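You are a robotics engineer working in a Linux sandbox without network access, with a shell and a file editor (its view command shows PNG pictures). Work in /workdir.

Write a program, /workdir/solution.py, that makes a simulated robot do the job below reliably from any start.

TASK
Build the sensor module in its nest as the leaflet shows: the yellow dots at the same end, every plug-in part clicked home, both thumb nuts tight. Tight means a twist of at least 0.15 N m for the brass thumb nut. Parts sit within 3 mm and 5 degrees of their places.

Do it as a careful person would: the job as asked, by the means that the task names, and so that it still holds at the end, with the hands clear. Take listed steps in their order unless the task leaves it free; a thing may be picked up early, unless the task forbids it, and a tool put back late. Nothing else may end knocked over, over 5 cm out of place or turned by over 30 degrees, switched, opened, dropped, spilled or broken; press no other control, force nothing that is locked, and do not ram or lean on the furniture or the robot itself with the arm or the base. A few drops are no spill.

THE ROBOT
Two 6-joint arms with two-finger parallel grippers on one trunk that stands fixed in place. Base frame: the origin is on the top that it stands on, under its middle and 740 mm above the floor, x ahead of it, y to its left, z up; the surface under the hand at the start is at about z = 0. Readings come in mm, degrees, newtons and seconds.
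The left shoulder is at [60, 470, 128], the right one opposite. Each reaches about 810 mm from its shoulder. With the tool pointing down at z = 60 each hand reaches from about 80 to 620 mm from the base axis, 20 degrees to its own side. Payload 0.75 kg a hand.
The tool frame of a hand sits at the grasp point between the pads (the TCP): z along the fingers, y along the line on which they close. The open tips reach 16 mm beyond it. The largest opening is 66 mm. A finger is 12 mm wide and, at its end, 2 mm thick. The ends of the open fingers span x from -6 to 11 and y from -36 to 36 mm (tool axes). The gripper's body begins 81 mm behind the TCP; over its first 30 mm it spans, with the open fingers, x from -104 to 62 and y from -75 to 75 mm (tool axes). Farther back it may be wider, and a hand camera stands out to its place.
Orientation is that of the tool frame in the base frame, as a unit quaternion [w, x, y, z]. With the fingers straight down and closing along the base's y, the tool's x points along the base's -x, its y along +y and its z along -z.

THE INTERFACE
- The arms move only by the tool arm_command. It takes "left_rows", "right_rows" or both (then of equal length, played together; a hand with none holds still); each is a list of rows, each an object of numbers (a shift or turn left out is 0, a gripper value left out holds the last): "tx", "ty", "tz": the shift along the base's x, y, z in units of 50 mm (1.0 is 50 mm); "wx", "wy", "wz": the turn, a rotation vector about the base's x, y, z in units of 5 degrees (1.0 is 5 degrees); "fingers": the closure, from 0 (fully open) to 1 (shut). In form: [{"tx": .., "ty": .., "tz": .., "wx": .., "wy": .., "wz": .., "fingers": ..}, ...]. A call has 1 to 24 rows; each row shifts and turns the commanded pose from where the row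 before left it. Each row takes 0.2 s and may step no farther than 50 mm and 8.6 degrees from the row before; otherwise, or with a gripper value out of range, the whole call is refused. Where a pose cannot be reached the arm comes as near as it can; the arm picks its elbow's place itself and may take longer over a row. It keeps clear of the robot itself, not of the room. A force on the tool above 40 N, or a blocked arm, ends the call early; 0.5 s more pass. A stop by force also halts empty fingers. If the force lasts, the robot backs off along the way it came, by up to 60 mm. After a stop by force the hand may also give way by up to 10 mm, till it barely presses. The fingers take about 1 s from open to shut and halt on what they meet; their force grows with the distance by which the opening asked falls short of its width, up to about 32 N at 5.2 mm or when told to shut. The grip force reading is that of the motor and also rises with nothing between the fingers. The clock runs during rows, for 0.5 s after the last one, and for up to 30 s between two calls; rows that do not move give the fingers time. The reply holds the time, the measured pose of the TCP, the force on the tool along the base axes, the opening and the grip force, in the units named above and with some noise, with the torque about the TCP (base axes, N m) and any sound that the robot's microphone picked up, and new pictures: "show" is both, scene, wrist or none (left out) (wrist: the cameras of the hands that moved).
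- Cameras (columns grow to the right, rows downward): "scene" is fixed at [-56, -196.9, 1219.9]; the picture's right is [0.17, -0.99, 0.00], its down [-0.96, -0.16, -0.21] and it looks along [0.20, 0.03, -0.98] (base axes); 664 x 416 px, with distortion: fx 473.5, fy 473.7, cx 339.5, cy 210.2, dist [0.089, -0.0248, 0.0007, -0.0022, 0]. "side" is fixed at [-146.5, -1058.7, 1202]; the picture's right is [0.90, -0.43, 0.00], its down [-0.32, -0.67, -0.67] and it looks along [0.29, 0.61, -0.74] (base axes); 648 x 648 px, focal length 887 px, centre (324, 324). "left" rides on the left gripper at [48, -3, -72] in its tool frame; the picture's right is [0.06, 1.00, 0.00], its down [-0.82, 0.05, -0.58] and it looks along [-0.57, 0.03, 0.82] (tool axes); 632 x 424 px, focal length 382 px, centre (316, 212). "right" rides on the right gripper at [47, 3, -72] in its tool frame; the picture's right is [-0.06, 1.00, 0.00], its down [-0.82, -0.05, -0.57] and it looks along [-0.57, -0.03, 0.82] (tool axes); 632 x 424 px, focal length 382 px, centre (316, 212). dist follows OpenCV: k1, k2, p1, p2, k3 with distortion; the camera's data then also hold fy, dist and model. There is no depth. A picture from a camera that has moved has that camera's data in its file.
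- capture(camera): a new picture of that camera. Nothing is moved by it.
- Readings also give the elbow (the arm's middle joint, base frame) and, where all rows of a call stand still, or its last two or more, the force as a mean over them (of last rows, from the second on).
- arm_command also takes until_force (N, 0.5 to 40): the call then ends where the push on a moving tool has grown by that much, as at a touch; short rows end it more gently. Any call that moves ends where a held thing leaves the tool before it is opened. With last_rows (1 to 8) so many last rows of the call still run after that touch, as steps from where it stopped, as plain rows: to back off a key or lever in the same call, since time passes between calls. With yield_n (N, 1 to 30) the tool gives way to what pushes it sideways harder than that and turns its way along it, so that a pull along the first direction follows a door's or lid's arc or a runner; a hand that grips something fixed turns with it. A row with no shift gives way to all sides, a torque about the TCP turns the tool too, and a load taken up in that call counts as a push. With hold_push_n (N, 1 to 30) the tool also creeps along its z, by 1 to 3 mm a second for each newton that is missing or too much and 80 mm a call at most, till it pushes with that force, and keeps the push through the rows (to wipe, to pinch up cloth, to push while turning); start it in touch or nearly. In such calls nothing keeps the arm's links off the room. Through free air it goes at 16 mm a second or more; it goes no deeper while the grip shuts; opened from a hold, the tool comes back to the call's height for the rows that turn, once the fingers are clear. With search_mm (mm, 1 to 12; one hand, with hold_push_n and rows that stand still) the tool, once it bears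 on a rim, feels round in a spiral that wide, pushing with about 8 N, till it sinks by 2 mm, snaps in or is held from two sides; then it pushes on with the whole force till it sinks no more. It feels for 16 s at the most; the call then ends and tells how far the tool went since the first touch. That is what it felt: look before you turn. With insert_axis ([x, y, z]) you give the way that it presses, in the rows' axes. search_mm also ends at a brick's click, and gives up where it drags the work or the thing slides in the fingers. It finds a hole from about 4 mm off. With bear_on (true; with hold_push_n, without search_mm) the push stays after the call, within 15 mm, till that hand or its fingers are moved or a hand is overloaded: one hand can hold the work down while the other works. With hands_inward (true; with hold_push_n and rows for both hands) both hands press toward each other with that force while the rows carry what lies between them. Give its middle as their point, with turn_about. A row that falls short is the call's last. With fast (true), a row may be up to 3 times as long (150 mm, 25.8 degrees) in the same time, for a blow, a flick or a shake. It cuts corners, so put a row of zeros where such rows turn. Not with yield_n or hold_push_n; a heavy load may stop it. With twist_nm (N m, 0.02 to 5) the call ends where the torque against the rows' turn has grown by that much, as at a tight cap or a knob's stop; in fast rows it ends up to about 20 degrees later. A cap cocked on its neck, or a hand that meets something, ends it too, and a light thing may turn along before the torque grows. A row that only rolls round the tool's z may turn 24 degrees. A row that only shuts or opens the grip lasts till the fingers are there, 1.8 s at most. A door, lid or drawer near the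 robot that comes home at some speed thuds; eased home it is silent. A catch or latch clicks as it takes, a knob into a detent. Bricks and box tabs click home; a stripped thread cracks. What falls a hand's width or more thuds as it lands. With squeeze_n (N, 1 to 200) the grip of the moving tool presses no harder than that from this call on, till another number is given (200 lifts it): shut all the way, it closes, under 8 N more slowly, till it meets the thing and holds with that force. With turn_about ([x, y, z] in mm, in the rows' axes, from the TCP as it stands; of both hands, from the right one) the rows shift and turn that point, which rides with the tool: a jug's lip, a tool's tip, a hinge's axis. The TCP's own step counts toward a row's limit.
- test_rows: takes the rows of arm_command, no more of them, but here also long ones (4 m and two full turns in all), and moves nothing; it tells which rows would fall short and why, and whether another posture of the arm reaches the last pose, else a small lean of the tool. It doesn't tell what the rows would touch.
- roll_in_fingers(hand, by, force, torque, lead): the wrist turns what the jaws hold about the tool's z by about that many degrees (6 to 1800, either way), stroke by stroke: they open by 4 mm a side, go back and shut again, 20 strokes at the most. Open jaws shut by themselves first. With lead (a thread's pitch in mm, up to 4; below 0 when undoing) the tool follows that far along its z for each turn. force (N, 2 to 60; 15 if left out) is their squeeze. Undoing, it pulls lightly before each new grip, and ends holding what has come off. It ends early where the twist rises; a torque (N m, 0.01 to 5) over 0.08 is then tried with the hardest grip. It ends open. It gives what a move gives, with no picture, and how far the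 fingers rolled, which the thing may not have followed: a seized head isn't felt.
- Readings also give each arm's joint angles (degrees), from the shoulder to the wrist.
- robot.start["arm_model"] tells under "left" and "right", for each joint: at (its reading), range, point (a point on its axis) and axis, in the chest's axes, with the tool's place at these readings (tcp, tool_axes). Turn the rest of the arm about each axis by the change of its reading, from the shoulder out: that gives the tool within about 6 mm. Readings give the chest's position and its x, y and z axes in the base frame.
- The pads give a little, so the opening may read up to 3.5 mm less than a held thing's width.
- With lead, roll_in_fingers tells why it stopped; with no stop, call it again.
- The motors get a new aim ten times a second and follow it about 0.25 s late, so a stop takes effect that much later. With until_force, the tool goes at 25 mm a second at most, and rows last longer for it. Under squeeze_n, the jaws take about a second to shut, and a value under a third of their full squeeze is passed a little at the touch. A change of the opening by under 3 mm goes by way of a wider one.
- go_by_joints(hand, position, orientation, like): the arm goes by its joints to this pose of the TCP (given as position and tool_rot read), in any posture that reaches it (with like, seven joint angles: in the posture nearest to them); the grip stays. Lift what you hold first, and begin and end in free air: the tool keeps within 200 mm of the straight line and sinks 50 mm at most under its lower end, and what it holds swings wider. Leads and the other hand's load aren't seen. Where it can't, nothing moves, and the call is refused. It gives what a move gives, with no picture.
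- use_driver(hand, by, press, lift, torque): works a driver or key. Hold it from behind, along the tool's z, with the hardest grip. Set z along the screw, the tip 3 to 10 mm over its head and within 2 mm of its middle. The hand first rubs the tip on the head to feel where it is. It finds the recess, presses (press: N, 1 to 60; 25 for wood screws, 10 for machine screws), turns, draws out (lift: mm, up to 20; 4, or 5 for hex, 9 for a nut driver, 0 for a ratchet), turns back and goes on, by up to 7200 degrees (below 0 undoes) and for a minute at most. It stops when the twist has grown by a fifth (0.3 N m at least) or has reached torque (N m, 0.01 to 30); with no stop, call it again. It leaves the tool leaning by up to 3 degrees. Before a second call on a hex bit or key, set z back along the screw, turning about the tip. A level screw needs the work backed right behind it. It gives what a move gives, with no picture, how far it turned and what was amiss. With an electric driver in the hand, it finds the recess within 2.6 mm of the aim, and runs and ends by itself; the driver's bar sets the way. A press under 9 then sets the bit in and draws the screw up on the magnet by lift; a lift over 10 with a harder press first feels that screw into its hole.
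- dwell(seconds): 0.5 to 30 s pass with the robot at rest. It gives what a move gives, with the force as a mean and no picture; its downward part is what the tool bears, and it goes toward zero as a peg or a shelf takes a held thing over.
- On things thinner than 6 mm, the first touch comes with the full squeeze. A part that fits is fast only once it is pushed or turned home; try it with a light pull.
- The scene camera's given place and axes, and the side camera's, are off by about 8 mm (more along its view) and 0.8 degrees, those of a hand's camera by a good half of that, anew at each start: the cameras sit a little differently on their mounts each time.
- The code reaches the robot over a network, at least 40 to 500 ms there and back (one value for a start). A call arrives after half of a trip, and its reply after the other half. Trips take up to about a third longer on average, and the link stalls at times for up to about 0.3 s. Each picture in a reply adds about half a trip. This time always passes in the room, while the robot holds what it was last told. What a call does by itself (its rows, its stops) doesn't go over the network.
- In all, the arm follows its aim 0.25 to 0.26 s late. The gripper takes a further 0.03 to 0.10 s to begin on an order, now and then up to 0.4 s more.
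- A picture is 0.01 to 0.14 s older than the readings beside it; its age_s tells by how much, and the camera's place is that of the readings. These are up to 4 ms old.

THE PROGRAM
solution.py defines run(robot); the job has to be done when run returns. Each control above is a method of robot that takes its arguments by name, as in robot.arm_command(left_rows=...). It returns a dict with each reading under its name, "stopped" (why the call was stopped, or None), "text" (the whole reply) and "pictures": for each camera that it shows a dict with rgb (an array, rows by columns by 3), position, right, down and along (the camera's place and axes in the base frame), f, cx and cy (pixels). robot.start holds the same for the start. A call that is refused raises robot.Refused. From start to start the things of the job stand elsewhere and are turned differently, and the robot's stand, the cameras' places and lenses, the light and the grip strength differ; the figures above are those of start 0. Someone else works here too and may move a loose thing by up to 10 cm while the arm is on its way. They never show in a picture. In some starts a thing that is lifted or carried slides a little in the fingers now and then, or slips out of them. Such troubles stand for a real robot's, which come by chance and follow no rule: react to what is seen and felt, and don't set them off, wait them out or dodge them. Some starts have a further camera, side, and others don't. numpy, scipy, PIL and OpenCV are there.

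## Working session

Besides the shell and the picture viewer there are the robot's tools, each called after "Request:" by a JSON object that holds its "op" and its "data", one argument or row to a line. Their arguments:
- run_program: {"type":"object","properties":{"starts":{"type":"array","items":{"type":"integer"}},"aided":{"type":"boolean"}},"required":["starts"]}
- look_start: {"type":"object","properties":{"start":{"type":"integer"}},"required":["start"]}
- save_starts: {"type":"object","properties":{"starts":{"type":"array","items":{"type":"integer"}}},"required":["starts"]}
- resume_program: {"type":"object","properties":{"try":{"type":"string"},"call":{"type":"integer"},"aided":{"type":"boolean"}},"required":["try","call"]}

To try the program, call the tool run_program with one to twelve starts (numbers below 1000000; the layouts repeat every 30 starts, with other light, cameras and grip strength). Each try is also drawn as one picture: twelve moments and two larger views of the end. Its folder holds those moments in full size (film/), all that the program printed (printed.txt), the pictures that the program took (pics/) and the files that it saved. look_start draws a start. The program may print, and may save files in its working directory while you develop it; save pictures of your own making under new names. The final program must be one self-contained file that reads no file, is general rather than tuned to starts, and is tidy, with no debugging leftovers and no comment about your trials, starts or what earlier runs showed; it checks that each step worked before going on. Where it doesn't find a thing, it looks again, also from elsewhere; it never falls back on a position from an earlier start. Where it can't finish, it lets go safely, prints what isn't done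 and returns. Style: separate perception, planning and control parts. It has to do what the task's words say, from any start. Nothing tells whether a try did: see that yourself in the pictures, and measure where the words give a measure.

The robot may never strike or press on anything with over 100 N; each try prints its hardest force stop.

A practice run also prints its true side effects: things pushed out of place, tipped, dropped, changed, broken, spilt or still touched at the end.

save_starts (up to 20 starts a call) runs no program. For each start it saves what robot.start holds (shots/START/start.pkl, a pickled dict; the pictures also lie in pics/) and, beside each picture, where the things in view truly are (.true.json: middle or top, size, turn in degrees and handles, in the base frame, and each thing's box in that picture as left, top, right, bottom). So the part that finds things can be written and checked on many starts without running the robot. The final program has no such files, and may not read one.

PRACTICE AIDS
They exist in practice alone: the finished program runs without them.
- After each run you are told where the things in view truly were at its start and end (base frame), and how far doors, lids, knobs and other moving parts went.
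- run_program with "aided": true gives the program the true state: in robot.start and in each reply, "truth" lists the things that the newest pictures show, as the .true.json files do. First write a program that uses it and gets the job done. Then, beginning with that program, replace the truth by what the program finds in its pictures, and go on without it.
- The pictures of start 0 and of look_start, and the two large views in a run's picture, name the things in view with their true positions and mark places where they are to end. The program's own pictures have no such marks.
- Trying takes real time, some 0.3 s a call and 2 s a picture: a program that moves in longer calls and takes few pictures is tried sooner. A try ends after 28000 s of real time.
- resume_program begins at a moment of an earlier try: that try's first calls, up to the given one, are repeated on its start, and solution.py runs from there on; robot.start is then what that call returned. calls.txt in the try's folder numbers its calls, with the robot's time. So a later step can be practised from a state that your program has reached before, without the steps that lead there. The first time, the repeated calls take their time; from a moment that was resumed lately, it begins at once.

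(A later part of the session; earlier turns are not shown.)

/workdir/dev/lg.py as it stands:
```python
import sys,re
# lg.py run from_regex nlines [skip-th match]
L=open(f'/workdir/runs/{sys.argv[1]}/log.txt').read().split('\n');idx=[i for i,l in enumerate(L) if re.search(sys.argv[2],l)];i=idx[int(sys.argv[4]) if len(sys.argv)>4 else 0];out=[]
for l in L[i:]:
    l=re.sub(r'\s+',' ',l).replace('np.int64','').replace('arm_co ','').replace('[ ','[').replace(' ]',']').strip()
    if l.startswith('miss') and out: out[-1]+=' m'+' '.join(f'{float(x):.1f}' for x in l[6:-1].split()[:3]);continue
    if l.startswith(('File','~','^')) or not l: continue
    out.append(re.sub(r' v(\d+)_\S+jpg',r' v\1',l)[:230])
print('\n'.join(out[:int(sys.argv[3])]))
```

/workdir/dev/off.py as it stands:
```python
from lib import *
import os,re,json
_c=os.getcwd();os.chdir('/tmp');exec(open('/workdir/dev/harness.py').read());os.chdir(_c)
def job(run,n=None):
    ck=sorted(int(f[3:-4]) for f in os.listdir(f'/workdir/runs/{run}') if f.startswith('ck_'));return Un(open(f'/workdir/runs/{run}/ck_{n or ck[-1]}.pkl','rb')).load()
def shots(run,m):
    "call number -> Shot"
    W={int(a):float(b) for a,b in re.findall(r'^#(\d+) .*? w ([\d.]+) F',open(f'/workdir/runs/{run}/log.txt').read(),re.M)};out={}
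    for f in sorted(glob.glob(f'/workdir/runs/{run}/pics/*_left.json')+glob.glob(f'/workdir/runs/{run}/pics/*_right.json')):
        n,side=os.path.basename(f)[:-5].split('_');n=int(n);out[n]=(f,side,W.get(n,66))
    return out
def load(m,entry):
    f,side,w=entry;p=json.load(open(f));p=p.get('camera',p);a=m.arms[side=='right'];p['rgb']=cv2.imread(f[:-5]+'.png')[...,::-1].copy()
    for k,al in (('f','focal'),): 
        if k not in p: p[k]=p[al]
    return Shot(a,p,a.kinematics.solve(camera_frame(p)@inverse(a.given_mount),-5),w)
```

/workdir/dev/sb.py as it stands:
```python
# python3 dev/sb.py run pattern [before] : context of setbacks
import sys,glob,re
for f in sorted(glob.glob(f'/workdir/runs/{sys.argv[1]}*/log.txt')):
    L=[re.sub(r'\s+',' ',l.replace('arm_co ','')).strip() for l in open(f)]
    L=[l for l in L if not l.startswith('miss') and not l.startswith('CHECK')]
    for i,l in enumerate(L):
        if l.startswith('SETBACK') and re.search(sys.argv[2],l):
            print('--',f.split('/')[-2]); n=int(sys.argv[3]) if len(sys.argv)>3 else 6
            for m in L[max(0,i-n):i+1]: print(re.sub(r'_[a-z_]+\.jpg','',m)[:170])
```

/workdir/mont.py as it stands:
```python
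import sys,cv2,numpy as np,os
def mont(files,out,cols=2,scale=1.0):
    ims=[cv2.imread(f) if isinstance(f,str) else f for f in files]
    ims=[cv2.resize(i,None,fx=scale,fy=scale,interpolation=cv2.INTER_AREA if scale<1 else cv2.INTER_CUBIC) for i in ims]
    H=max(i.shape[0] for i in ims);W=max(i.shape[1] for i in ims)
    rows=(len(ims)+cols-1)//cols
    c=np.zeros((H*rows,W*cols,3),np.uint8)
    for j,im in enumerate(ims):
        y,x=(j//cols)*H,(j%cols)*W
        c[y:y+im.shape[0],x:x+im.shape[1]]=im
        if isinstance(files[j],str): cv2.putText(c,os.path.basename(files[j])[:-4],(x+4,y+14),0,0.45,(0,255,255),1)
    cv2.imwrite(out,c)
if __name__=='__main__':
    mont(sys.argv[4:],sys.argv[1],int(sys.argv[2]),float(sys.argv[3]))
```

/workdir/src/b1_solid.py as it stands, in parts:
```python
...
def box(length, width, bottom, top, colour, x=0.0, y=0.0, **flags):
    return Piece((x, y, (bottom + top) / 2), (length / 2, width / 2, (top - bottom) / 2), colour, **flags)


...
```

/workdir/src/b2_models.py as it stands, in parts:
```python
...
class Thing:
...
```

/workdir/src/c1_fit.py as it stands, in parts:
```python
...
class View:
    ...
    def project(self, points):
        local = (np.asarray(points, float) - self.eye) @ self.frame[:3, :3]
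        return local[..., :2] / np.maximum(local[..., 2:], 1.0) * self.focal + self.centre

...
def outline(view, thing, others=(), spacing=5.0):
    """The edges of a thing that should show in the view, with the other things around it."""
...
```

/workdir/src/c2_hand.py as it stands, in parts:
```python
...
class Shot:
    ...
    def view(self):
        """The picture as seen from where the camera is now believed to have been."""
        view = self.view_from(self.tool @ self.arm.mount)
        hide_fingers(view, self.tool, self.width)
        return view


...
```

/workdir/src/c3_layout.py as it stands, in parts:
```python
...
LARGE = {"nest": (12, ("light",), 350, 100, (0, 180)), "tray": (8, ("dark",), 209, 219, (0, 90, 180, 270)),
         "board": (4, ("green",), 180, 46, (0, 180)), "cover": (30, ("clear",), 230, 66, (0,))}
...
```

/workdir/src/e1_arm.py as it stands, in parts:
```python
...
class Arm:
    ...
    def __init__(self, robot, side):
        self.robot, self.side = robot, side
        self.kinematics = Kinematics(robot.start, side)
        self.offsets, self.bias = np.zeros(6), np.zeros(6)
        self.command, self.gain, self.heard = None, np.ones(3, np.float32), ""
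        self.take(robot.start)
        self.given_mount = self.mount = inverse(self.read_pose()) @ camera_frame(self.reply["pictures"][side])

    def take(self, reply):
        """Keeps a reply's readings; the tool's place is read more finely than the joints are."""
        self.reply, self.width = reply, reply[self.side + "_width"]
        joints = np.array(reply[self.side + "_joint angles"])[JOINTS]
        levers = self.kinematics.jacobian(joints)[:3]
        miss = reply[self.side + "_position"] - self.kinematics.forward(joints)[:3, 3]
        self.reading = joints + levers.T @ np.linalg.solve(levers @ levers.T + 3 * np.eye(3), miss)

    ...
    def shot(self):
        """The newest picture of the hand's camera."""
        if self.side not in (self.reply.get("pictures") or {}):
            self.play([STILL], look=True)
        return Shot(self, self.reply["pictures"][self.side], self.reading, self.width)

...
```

View /tmp/m.png

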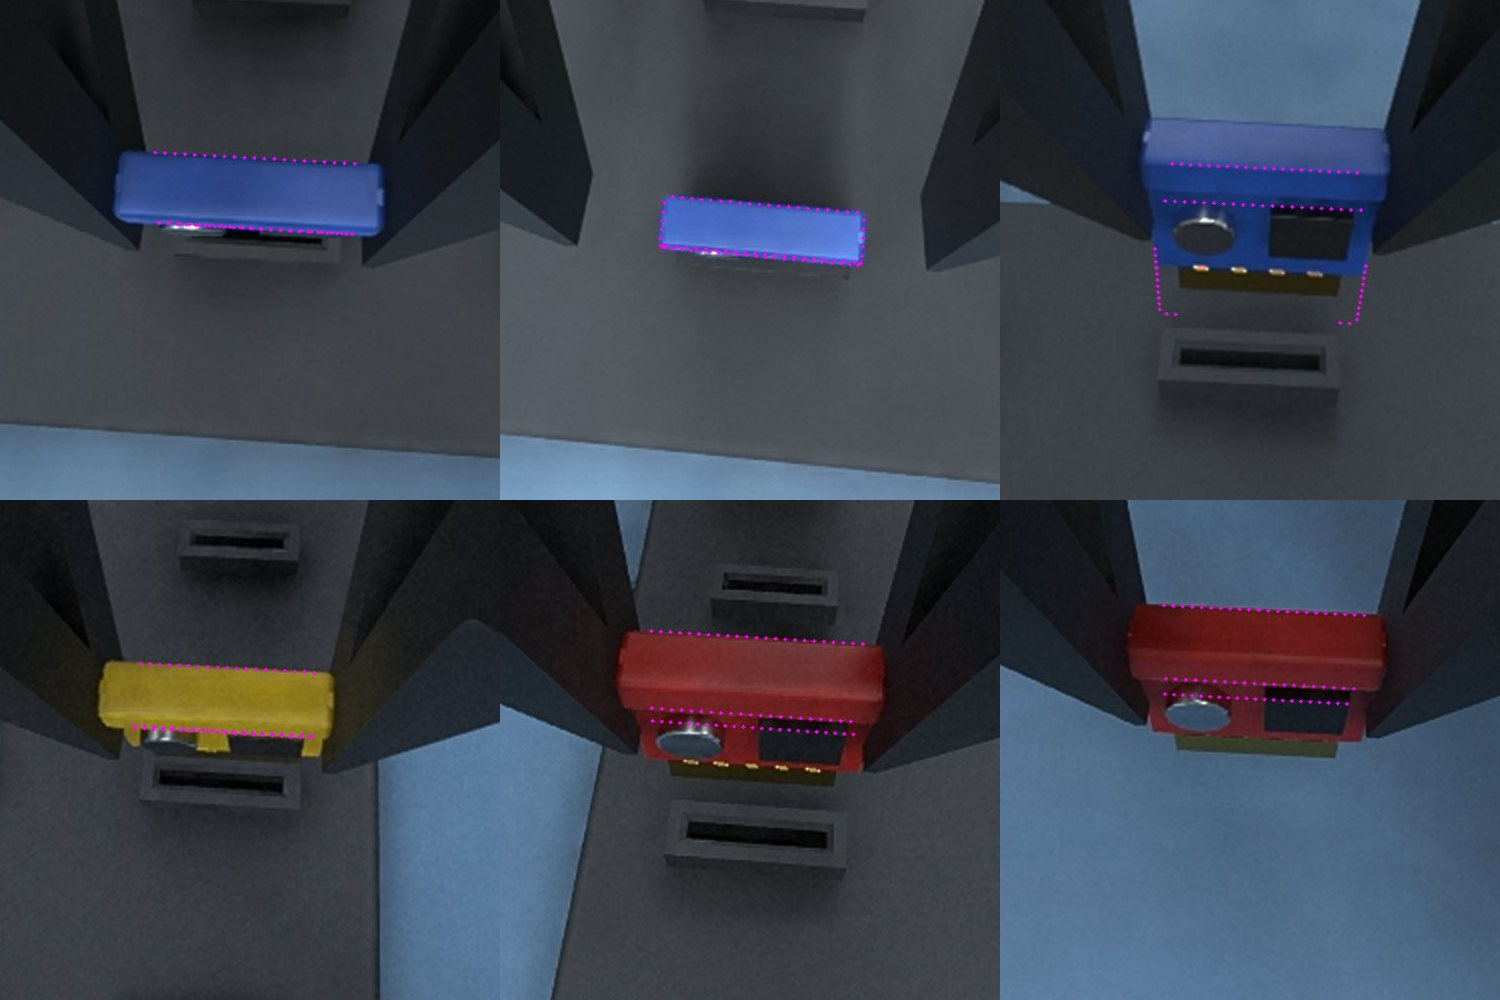

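```bash
cd /workdir/dev; cat lib.py | head -30; cat > rec.py <<'E'
from off import *
_J={}
def J(run):
    if run not in _J: _J[run]=job(run)
    return _J[run]
def records(run,tag,kind=''):
    "fit records of a run: (name, rec)"
    out=[]
    for f in sorted(glob.glob(f'/workdir/runs/{run}/v*_{tag}_{kind}*.jpg')):
        p=f'/workdir/runs/{run}/shots/'+os.path.basename(f)[:4]+'.fit'
        if os.path.exists(p): r=pickle.load(open(p,'rb'));r['run']=run;r['name']=os.path.basename(f)[:4];out.append(r)
    return out
def reply(run,n):
    while not os.path.exists(f'/workdir/runs/{run}/shots/{n}.pkl'): n-=1
    o=pickle.load(open(f'/workdir/runs/{run}/shots/{n}.pkl','rb'))
    for p in o['pictures'].values(): p['rgb']=cv2.imdecode(p['rgb'],1)
    return o
def shot_of(run,n):
    o=reply(run,n);side=list(o['pictures'])[0];a=J(run).arms[side=='right'];a.take(o);s=a.shot();s.truth=o.get('truth',[]);return s
def parts(r):
    s=shot_of(r['run'],r['n']);k,F,l=r['thing'];return s,Thing(k,F,light=l),[Thing(a,b) for a,b in r['others']]
def over(view,things,others=(),box=(190,165,440,415),z=2):
    im=cv2.resize(np.ascontiguousarray(view.rgb.clip(0,255).astype(np.uint8)[...,::-1]),None,fx=z,fy=z,interpolation=cv2.INTER_CUBIC)
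    for k,t in enumerate(things):
        for u,v in (outline(view,t,others).pixels+.5)*z-.5: cv2.circle(im,(int(round(u*4)),int(round(v*4))),4,[(255,0,255),(0,255,255),(0,0,255)][k%3],-1,cv2.LINE_AA,2)
    im=im[::-1,::-1]
    return np.ascontiguousarray(im if box is None else im[int(box[1]*z):int(box[3]*z),int(box[0]*z):int(box[2]*z)])
def sheet(ims,cols,path='/tmp/m.png',labels=None):
    ims=[i.copy() for i in ims]
    for i,l in zip(ims,labels or []): cv2.putText(i,l,(3,14),0,.45,(0,255,255),1,cv2.LINE_AA)
    ims+= [np.zeros_like(ims[0])]*(-len(ims)%cols)
    cv2.imwrite(path,np.vstack([np.hstack(ims[i:i+cols]) for i in range(0,len(ims),cols)]))
E
sed -n 58,91p ../src/c2_hand.py; cat > t40.py <<'E'
from rec import *
def grad(rgb):
    g=np.log(cv2.GaussianBlur(rgb.astype(np.float32),(0,0),1)+20);gy,gx=np.gradient(g,axis=(0,1));m=np.sqrt((gx**2+gy**2).sum(2));return np.minimum(m,.06)
ims=[];lab=[]
for run in sorted(os.path.basename(d) for d in glob.glob('/workdir/runs/024*')):
    R=sorted(records(run,'hand')+records(run,'refit'),key=lambda r:r['name']);H={r['name'] for r in records(run,'hand')};prev=None;line=[]
    for r in R:
        if r['name'] not in H: prev=None;continue
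        s,t,o=parts(r);v=s.view()
        if prev is not None and t.kind not in LARGE:
            s0,t0=prev;v0=s0.view();px=v0.project(t0.corners);m=np.zeros(v.hidden.shape,np.uint8);cv2.fillConvexPoly(m,cv2.convexHull(px.astype(np.int32)),1)
            m=cv2.dilate(m,np.ones((7,7)))>0;m&=~v0.hidden;a=grad(v0.rgb);b=grad(v.rgb);ys,xs=np.nonzero(m)
            sc=[np.corrcoef(a[ys,xs],b[(ys+d).clip(0,423),xs])[0,1] for d in range(-40,41)];d=int(np.argmax(sc))-40
            line.append(f"{t.kind[:4]}{r['name'][1:]}:{d}({max(sc):.1f})")
            if abs(d)>=3 or max(sc)<.45: ims+=[over(v0,[],z=1),over(v,[],z=1)];lab+=[run[4:]+' '+r['name'],str(d)]
        prev=s,t
    print(run,' '.join(line))
sheet(ims[:48],8,labels=lab)
E
python3 t40.py
```

```text
import sys,glob,pickle,time
sys.path.insert(0,'/workdir');sys.path.insert(0,'/workdir/dev')
for _f in sorted(glob.glob('/workdir/src/*.py')): exec(compile(open(_f).read(),_f,'exec'))
from data import *
from mont import mont
np.set_printoptions(suppress=True,linewidth=200,precision=2)
def qR(q): return Rotation.from_quat(np.roll(q,-1)).as_matrix()
def camframe(p): return pose(p['position'],Rotation.from_matrix(np.array([p['right'],p['down'],p['along']]).T).as_matrix())
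def toolpose(o,side): return pose(o[side+'_position'],qR(o[side+'_tool_rot']))
def draw(view,lines,scale=2,crop=None,flip=True):
    im=cv2.resize(np.ascontiguousarray(view.rgb[...,::-1]),None,fx=scale,fy=scale,interpolation=cv2.INTER_CUBIC)
    for k,px in enumerate(lines):
        for u,v in (px+.5)*scale-.5: cv2.circle(im,(int(round(u*4)),int(round(v*4))),4,[(255,0,255),(0,255,255),(0,0,255)][k%3],-1,cv2.LINE_AA,2)
    if crop:
        c=np.concatenate(lines).mean(0)*scale if len(crop)==2 else np.array(crop[2:])*scale
        x=int(np.clip(c[0]-crop[0]/2,0,im.shape[1]-crop[0]));y=int(np.clip(c[1]-crop[1]/2,0,im.shape[0]-crop[1]));im=im[y:y+crop[1],x:x+crop[0]]
    return np.ascontiguousarray(im[::-1,::-1]) if flip else im

class Shot:
    """A hand camera's picture with the readings that go with it."""

    def __init__(self, arm, picture, reading, width):
        self.arm, self.picture, self.reading, self.width = arm, picture, reading, width

    @property
    def tool(self):
        return self.arm.kinematics.forward(self.reading + self.arm.offsets)

    def view_from(self, frame):
        picture, gain = self.picture, self.arm.gain
        clipped = ((picture["rgb"].astype(np.float32) - 236) / 14).clip(0, 1)
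        glare = clipped * clipped[..., :1] * (235 - 255 * gain).clip(0)
        return View(picture["rgb"] * gain + glare, frame, picture["f"], (picture["cx"], picture["cy"]))

    def view(self):
        """The picture as seen from where the camera is now believed to have been."""
        view = self.view_from(self.tool @ self.arm.mount)
        hide_fingers(view, self.tool, self.width)
        return view


def calibrate_camera(arm, shots):
    """Sets an arm's white balance from the bench's blue and its camera's mount from the fingers."""
    pixels = np.concatenate([shot.picture["rgb"][::6, ::6].reshape(-1, 3) for shot in shots]).astype(float)
    red, green, blue = pixels.T + 1
    bench = (blue > 1.3 * red) & (green > 1.1 * red) & (blue > 1.05 * green) & (blue > 70)
    if bench.sum() > 500:
        arm.gain = (BENCH / np.median(pixels[bench], axis=0)).astype(np.float32)
    fits = sorted((fit_mount(shot.view_from(arm.given_mount), shot.width) for shot in shots), key=lambda fit: -fit.support)
    steps = [difference(fit.frame, arm.given_mount) for fit in fits[:5] if fit.support > 0.75 * fits[0].support]
    arm.mount = stepped(arm.given_mount, np.median(steps, axis=0))
024_start0 spac004:0(0.8) spac010:1(0.4) spac017:0(0.7) spac020:0(0.5) spac026:0(0.6) spac029:0(0.7) red 042:0(0.7) blue049:2(0.8) blue054:0(0.7) blue057:0(0.8) blue062:0(0.8) blue065:0(0.8) yell074:0(0.7) yell077:-1(0.9) yell080:-1(0.7) yell085:0(0.7) yell088:1(0.9) rela093:0(0.8) fuse099:0(0.8) fuse102:0(0.7) fuse108:0(0.6) fuse111:0(0.8) plug118:0(0.9) plug121:0(0.7) plug127:1(0.8) nut140:0(0.5) nut148:0(0.7) nut151:0(0.6)
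024_start1 spac004:0(0.3) spac010:0(0.7) spac016:1(0.7) spac022:-1(0.6) spac025:0(0.7) red 041:0(0.6) blue048:0(0.7) blue051:-1(0.4) yell058:-1(0.7) yell063:0(0.8) yell066:-1(0.8) yell071:-1(0.8) yell074:0(0.6) yell076:0(0.7) rela082:-8(0.8) rela089:0(0.9) rela094:0(0.6) fuse099:0(0.8) fuse104:0(0.9) fuse109:0(0.8) fuse112:0(0.9) fuse117:0(0.9)
024_start3 spac004:0(0.5) spac010:0(0.5) spac016:0(0.8) spac023:1(0.6) red 042:0(0.8) blue049:-1(0.7) blue055:1(0.6) blue058:-1(0.9) blue065:0(0.7) blue068:0(0.8) yell076:-1(0.7) rela083:1(0.4) fuse089:-1(0.8) fuse096:0(0.7) fuse099:-1(0.7) plug106:1(0.7) plug113:0(0.8) plug116:1(0.8) plug119:0(0.6) nut131:0(0.6) nut138:0(0.8) nut143:0(0.6)
024_start4 spac004:0(0.6) spac010:0(0.5) spac018:0(0.6) spac023:1(0.7) spac032:0(0.6) red 050:-1(0.6) blue057:0(0.8) yell064:0(0.5) yell069:-1(0.7) rela076:0(0.8) fuse083:0(0.5) fuse089:0(0.6) plug095:0(0.8) plug101:1(0.5) nut114:0(0.4) nut122:1(0.7)
024_start5 spac004:0(0.6) spac012:0(0.5) spac020:-1(0.8) spac027:0(0.5) spac030:0(0.6) red 046:-1(0.8) blue053:-1(0.8) yell060:0(0.8) rela066:0(0.8) rela069:0(0.8) fuse075:0(0.6) fuse077:1(0.4) plug094:-8(0.7) plug099:0(0.8)
024_start6 spac006:1(0.7) spac014:0(0.7) spac020:0(0.7) spac022:1(0.8) spac028:0(0.7) red 044:-1(0.7) red 049:0(0.6) red 052:0(0.8) red 057:0(0.7) blue063:1(0.7) yell070:-1(0.7) rela076:0(0.7) rela079:0(0.7) fuse085:0(0.6) fuse088:0(0.6) fuse094:0(0.7) fuse097:0(0.6) plug103:0(0.6) plug109:1(0.9) plug112:-1(0.4) nut125:0(0.4) nut134:1(0.8) nut136:0(0.8) nut137:0(0.9) nut138:0(0.8) nut142:0(0.4)
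024_start7 spac004:0(0.5) spac011:0(0.8) spac017:0(0.6) spac023:0(0.5) red 041:0(0.7) blue048:0(0.8) yell055:0(0.6) yell060:0(0.7) yell063:1(0.7) yell068:0(0.8) yell071:0(0.7) rela077:0(0.7) fuse083:0(0.8) fuse086:1(0.7) fuse092:-1(0.7) fuse095:4(0.7) fuse097:10(0.6) fuse098:4(0.5) plug106:0(0.8) plug108:4(0.8) plug109:2(0.9) plug110:0(0.9) plug115:-1(0.8) nut128:-6(0.4) nut136:-5(0.5) nut139:-1(0.6)
024_start8 spac004:0(0.7) spac010:0(0.8) spac017:1(0.5) spac023:0(0.7) red 039:-12(0.6) red 044:0(0.7) red 047:0(0.8) red 050:0(0.6) red 055:0(0.7) red 058:0(0.8) red 061:0(0.6) blue068:-1(0.7) blue072:0(0.6) yell079:1(0.7) rela085:0(0.7) fuse091:0(0.5) fuse097:0(0.6) plug104:0(0.8) plug111:-1(0.6) nut123:0(0.5) nut125:1(0.3) nut126:0(0.4) nut127:0(0.7) nut128:0(0.5) nut129:0(0.8) nut130:0(0.7) nut131:0(0.8) nut132:-2(0.4) nut136:1(0.6) nut143:0(0.9) nut146:0(0.6)
```

View /tmp/m.png

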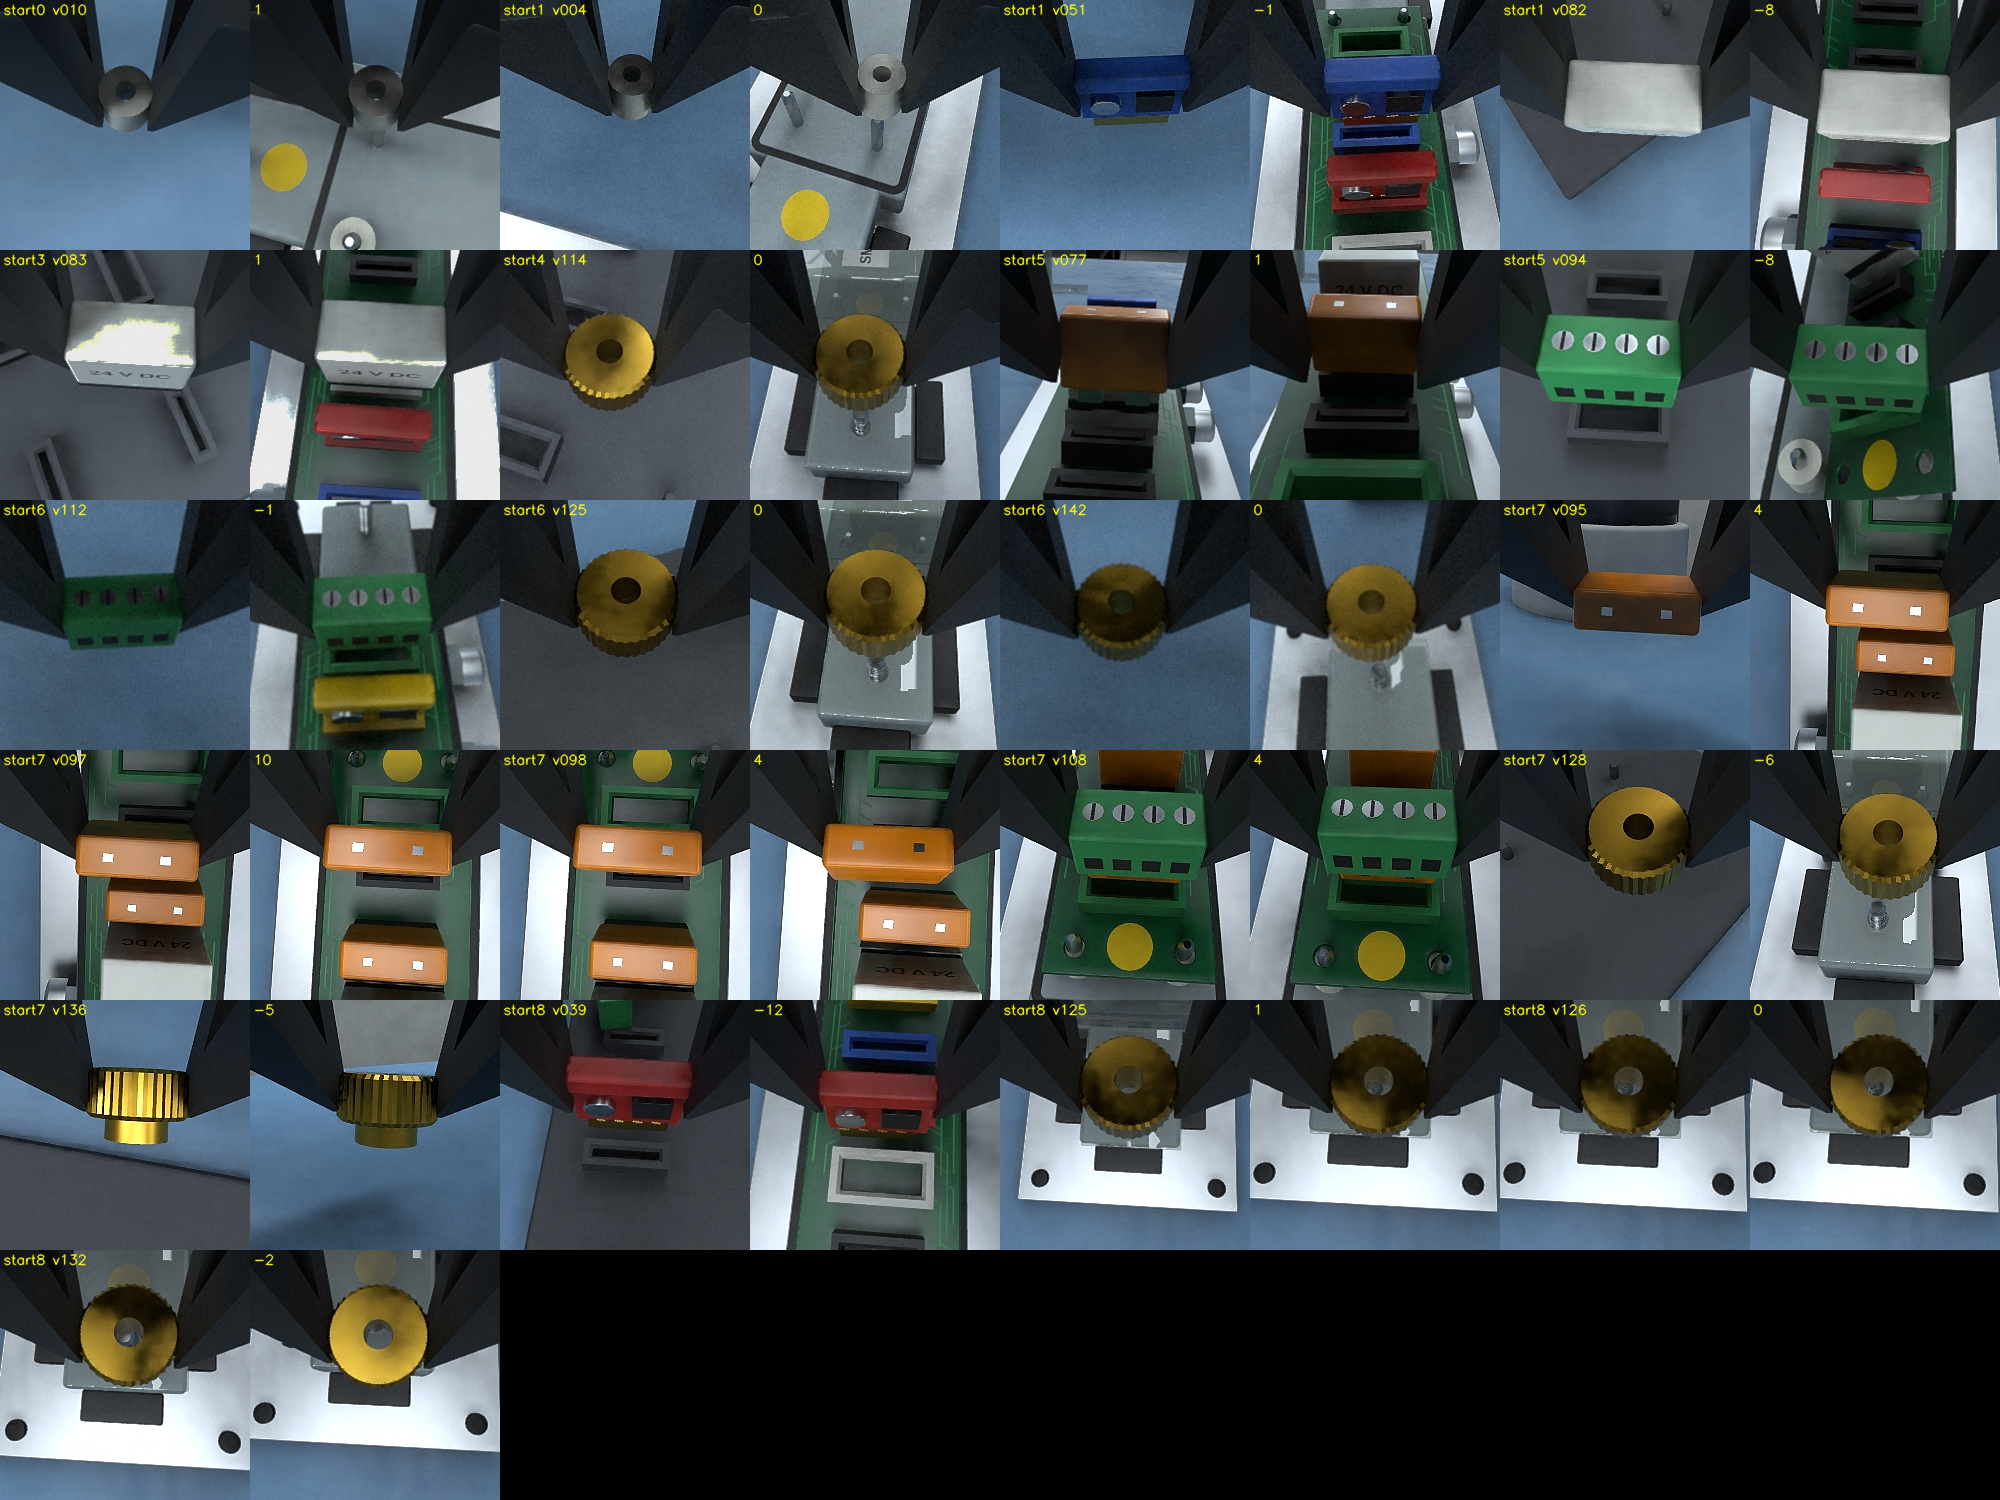

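```bash
cd /workdir; python3 dev/sb.py 024_start1 "relay doesn't sit" 34; python3 dev/sb.py 024_start5 "fuse|left the tool" 30 | head -34
```

```text
-- 024_start1
TRUE [220.0, -196.0, 62.0] tilt 1 yaw 90.0 [46.0, 77.0]
===== relay t626 cpu42 real776 rss358
#295 t629.3 r r13 [ 285.7 -577. 298. ] w 42.1 F [ 2. -1. -7.]
#296 t632.3 l r12 [318.7 313.6 169.7] w 66.0 F [1. 1. 8.]
fit inspect tray sup0.70 n392 [-0.3 -0.3 0.1 0. 0. -0.2] v078
inspected relay ('[328.3 276.9 7.8] tilt0.3 yaw50.6', 0.05) was [330. 277. 23.] v079
TRUE [334.0, 278.0, 24.0] tilt 0 yaw -128.0 [8.0, 39.0]
plan left 0 20 final cost0.7+1.5 open42,42 tilt20,20 cpu0.0
#297 t636.0 l r13 [326.3 270.9 65.5] w 42.0 F [ 2. -2. 7.]
fit refit relay sup0.71 n178 [ 1.1 0.4 -0.7 0.4 -0.1 1. ] v080
#298 t637.1 l r2 [327.4 271.3 57.5] w 42.0 F [-8. 10. 1.]
#299 t638.1 l r2 [327.8 269.6 57.6] w 42.0 F [-6. 7. 2.]
#300 t639.1 l r2 [326.8 268.2 38.6] w 42.0 F [ 2. -1. 6.]
#301 t640.1 l r2 [327.3 267.7 35.9] w 42.0 F [-9. 10. 1.]
#302 t641.1 l r1 [327.8 268. 36. ] w 26.8 F [-7. 7. 2.]
#303 t642.7 l r5 [326.6 271.2 64.1] w 26.8 F [ -0. -0. -11.]
fit hand relay sup0.49 n179 [ 0.6 -0. 0.1 0. 0.1 0. ] v081
TRUE [333.0, 281.0, 52.0] tilt 1 yaw -128.0 [36.0, 68.0]
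#304 t648.4 l r24 [280.9 -48.7 143.4] w 26.8 F [-9. 22. -5.]
#305 t651.0 l r10 [ 218.1 -133.5 97.1] w 26.8 F [ 9. -29. 2.]
fit hand relay sup0.45 n63 [-0.1 -0. 2.3 -0. -5. 0.3] v082
TRUE [221.0, -140.0, 80.0] tilt 2 yaw 90.0 [64.0, 95.0]
fit sight board sup0.49 n555 [ 0.6 0.9 0.4 -0.2 -0. 0. ] v083
#306 t652.3 l r2 [ 217.3 -131.1 84.7] w 26.8 F [ 8. -28. -1.]
#307 t653.3 l r2 [ 217.5 -131.1 84. ] w 26.8 F [-8. 25. -3.]
#308 t654.3 l r2 [ 217.3 -131.2 83.9] w 26.8 F [-3. 14. 1.]
#309 t655.7 l r4 [ 218. -133.1 79.2] w 26.8 F [ 3. -7. 10.]
ENTER (0, 0) True [0.6 0.2 1.4]
#310 t656.7 l r2 [ 218.1 -132.4 78.3] w 26.8 F [-6. 18. 4.] heard: snap
#311 t657.7 l r2 [ 218.3 -132.8 78.3] w 26.8 F [ 6. -22. 8.]
#312 t658.7 l r1 [ 217.7 -132.1 77.2] w 41.8 F [ 3. -13. 2.]
#313 t660.3 l r5 [ 218.2 -129.6 101.9] w 41.8 F [-1. -0. -9.]
fit confirm relay sup0.23 n74 [ 0.2 0.7 0. -0.1 0. -0.2] v084
TRUE [221.0, -140.0, 61.0] tilt 7 yaw 90.0 [45.0, 78.0]
SETBACK the relay doesn't sit right
-- 024_start5
fit hand fuse sup0.41 n111 [ 0.1 0. -0.2 -0. -0.1 0. ] v075
TRUE [268.0, 33.0, 75.0] tilt 2 yaw -91.0 [63.0, 88.0]
fit sight board sup0.32 n331 [ 1.6 -2.1 1. -0.1 0.1 0. ] v076
#249 t530.6 l r2 [270.9 45.9 82.2] w 24.6 F [-7. 12. 3.]
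#250 t531.6 l r2 [271.6 45.8 81.6] w 24.6 F [ 7. -10. -4.]
#251 t532.6 l r2 [271.5 46.1 81.7] w 24.6 F [ -1. -0. -10.]
#252 t534.0 l r4 [273.3 44.1 79. ] w 24.6 F [ 1. -1. 8.]
#253 t538.7 l r20 [274.2 43.3 78.5] w 24.6 F [2. 0. 9.]
ENTER (0, 0) True [ 2.4 -2. 3.7]
#254 t539.7 l r2 [274.1 43.2 78.4] w 24.6 F [-8. 8. 8.]
#255 t540.7 l r2 [273.9 43.8 78. ] w 24.6 F [ 2. -6. 14.]
#256 t541.7 l r2 [273.6 46.8 74.6] w 24.6 F [ 1. -7. 14.]
#257 t542.7 l r2 [273.6 49.3 72.2] w 24.8 F [-2. -1. 17.]
#258 t543.7 l r2 [273.6 49.8 71.3] w 24.8 F [-2. 7. 25.]
#259 t544.7 l r2 [273.4 49.8 71.2] w 24.6 F [-2. 1. -5.]
#260 t546.4 l r5 [274.7 51.5 83.1] w 24.6 F [ 4. -5. -9.]
fit hand fuse sup0.31 n128 [ 1. -0. 1.3 0.2 -24.2 -1.2] v077
TRUE [273.0, 34.0, 70.0] tilt 25 yaw -88.0 [57.0, 84.0]
#261 t547.9 l r4 [265.5 42.7 84.6] w 24.6 F [-11. 11. -1.]
#262 t548.9 l r2 [265.7 42.5 84.7] w 24.6 F [-15. 13. 1.]
#263 t549.9 l r2 [266.2 41.2 84.1] w 24.6 F [-18. 17. 1.]
#264 t551.4 l r4 [267.8 40.8 82.1] w 24.8 F [-7. -5. 18.]
#265 t556.0 l r20 [278.7 43.1 79.1] w 24.8 F [ 7. -6. 14.]
ENTER (0, 0) True [ 5.4 -1.5 3.6]
#266 t557.0 l r2 [279.2 43. 79.3] w 24.8 F [-12. 9. 4.]
#267 t558.0 l r2 [279.4 43.4 79.4] w 24.8 F [-1. -9. 18.]
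#268 t559.0 l r2 [279.6 43.8 79.1] w 24.8 F [-3. -6. 20.]
#269 t560.0 l r2 [279.9 44.5 78.3] w 25.1 F [-4. -3. 20.]
#270 t561.1 l r2 [278.5 50. 70.8] w 0.0 F [ 0. -8. 25.]
#271 t561.9 l r2 [282.4 55.4 61.7] w 0.0 F [0. 1. 2.] stopped in row 1 (left hand): the held thing left the tool; the commanded pose is now the measured one stopped in ro
SETBACK the left arm stopped: stopped in row 1 (left hand): the held thing left the tool; the commanded pose is now the measured one
-- 024_start5
#260 t546.4 l r5 [274.7 51.5 83.1] w 24.6 F [ 4. -5. -9.]Exception ignored on flushing sys.stdout:
BrokenPipeError: [Errno 32] Broken pipe
```

```bash
cd /workdir; python3 dev/lg.py 024_start1 '===== relay' 120 | sed -n '33,62p' | cut -c1-150; python3 mont.py /tmp/m.png 3 0.52 runs/024_start1/v08[3-7]*.jpg runs/024_start5/v076*.jpg runs/024_start5/v077*.jpg runs/024_start7/v09[69]*.jpg
```

```text
TRUE [221.0, -140.0, 61.0] tilt 7 yaw 90.0 [45.0, 78.0]
SETBACK the relay doesn't sit right
#314 t661.5 l r1 [218.8 -129.3 102.4] w 49.8 F [1. -3. -8.]
#315 t667.0 l r24 [334.9 553.7 290.6] w 49.8 F [14. 3. 7.]
#316 t668.0 l r2 [287.9 579.4 298.8] w 49.8 F [12. 5. 7.]
#317 t671.2 r r13 [206.4 -164.5 199.6] w 66.0 F [0. -0. 6.]
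fit inspect relay sup0.53 n98 [-0. -0.7 -2.4 -9. -1.1 -1.2] v085
inspected relay ('[215.8 -142.4 43.5] tilt9.8 yaw-91.5', 0.05) was [216. -139. 61.] v086
TRUE [221.0, -140.0, 61.0] tilt 7 yaw 90.0 [45.0, 78.0]
plan right 0 0 final cost0.6+0.4 open42,42 tilt10,0 cpu0.0
#318 t673.6 r r7 [217.5 -125.8 102.6] w 42.0 F [0. 0. 5.]
fit refit relay sup0.62 n154 [0.2 0.2 -0.1 2.3 0.3 0.6] v087
#319 t674.8 r r2 [216.7 -125.7 94.6] w 42.0 F [7. 16. -2.] m0.3 2.4 -1.5
#320 t675.8 r r2 [216.4 -126.8 94.5] w 42.0 F [6. 15. -1.] m0.0 1.3 -1.5
#321 t676.8 r r2 [216. -127.3 76.2] w 42.0 F [-0. 1. 6.] m-0.9 0.8 1.6
#322 t677.8 r r2 [217.8 -128.4 75.2] w 42.0 F [-6. -12. -2.] m0.9 -0.3 0.6
#323 t679.0 r r1 [217.6 -128.2 74.9] w 26.9 F [-3. -6. 1.]
#324 t680.6 r r5 [216.1 -126.5 100.5] w 26.9 F [0. 1. -10.]
fit hand relay sup0.69 n149 [-0.6 0.1 -0.4 -0. -0.6 0.1] v088
TRUE [220.0, -138.0, 87.0] tilt 8 yaw 90.0 [70.0, 103.0]
#325 t682.8 r r7 [217.1 -131.8 93.5] w 26.9 F [0. 1. 5.]
fit hand relay sup0.73 n150 [0.2 0. -0.3 -0. -0.4 -0.] v089
TRUE [221.0, -142.0, 79.0] tilt 1 yaw 91.0 [63.0, 94.0]
fit sight board sup0.16 n328 [-2. 2.3 -2.3 -0.8 -0. 0.2] v090
SETBACK the place of the relay isn't seen
plan right 0 0 [96. -92. 0.] tilt0.0 yaw0.0 cost0.6+0.0 open42,42 tilt7,0 cpu0.5
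#326 t687.8 r r18 [101.1 -84.9 54.2] w 26.9 F [-1. 2. 5.]
#327 t688.9 r r2 [100.5 -83.9 37.7] w 26.9 F [2. 3. 10.] m1.0 2.4 1.4
#328 t689.9 r r2 [100.2 -83.9 37.6] w 26.9 F [2. 10. -2.] m0.7 2.4 1.3
#329 t690.9 r r2 [99.7 -83.8 37.2] w 26.8 F [0. 4. 20.] m0.2 2.5 6.3
```

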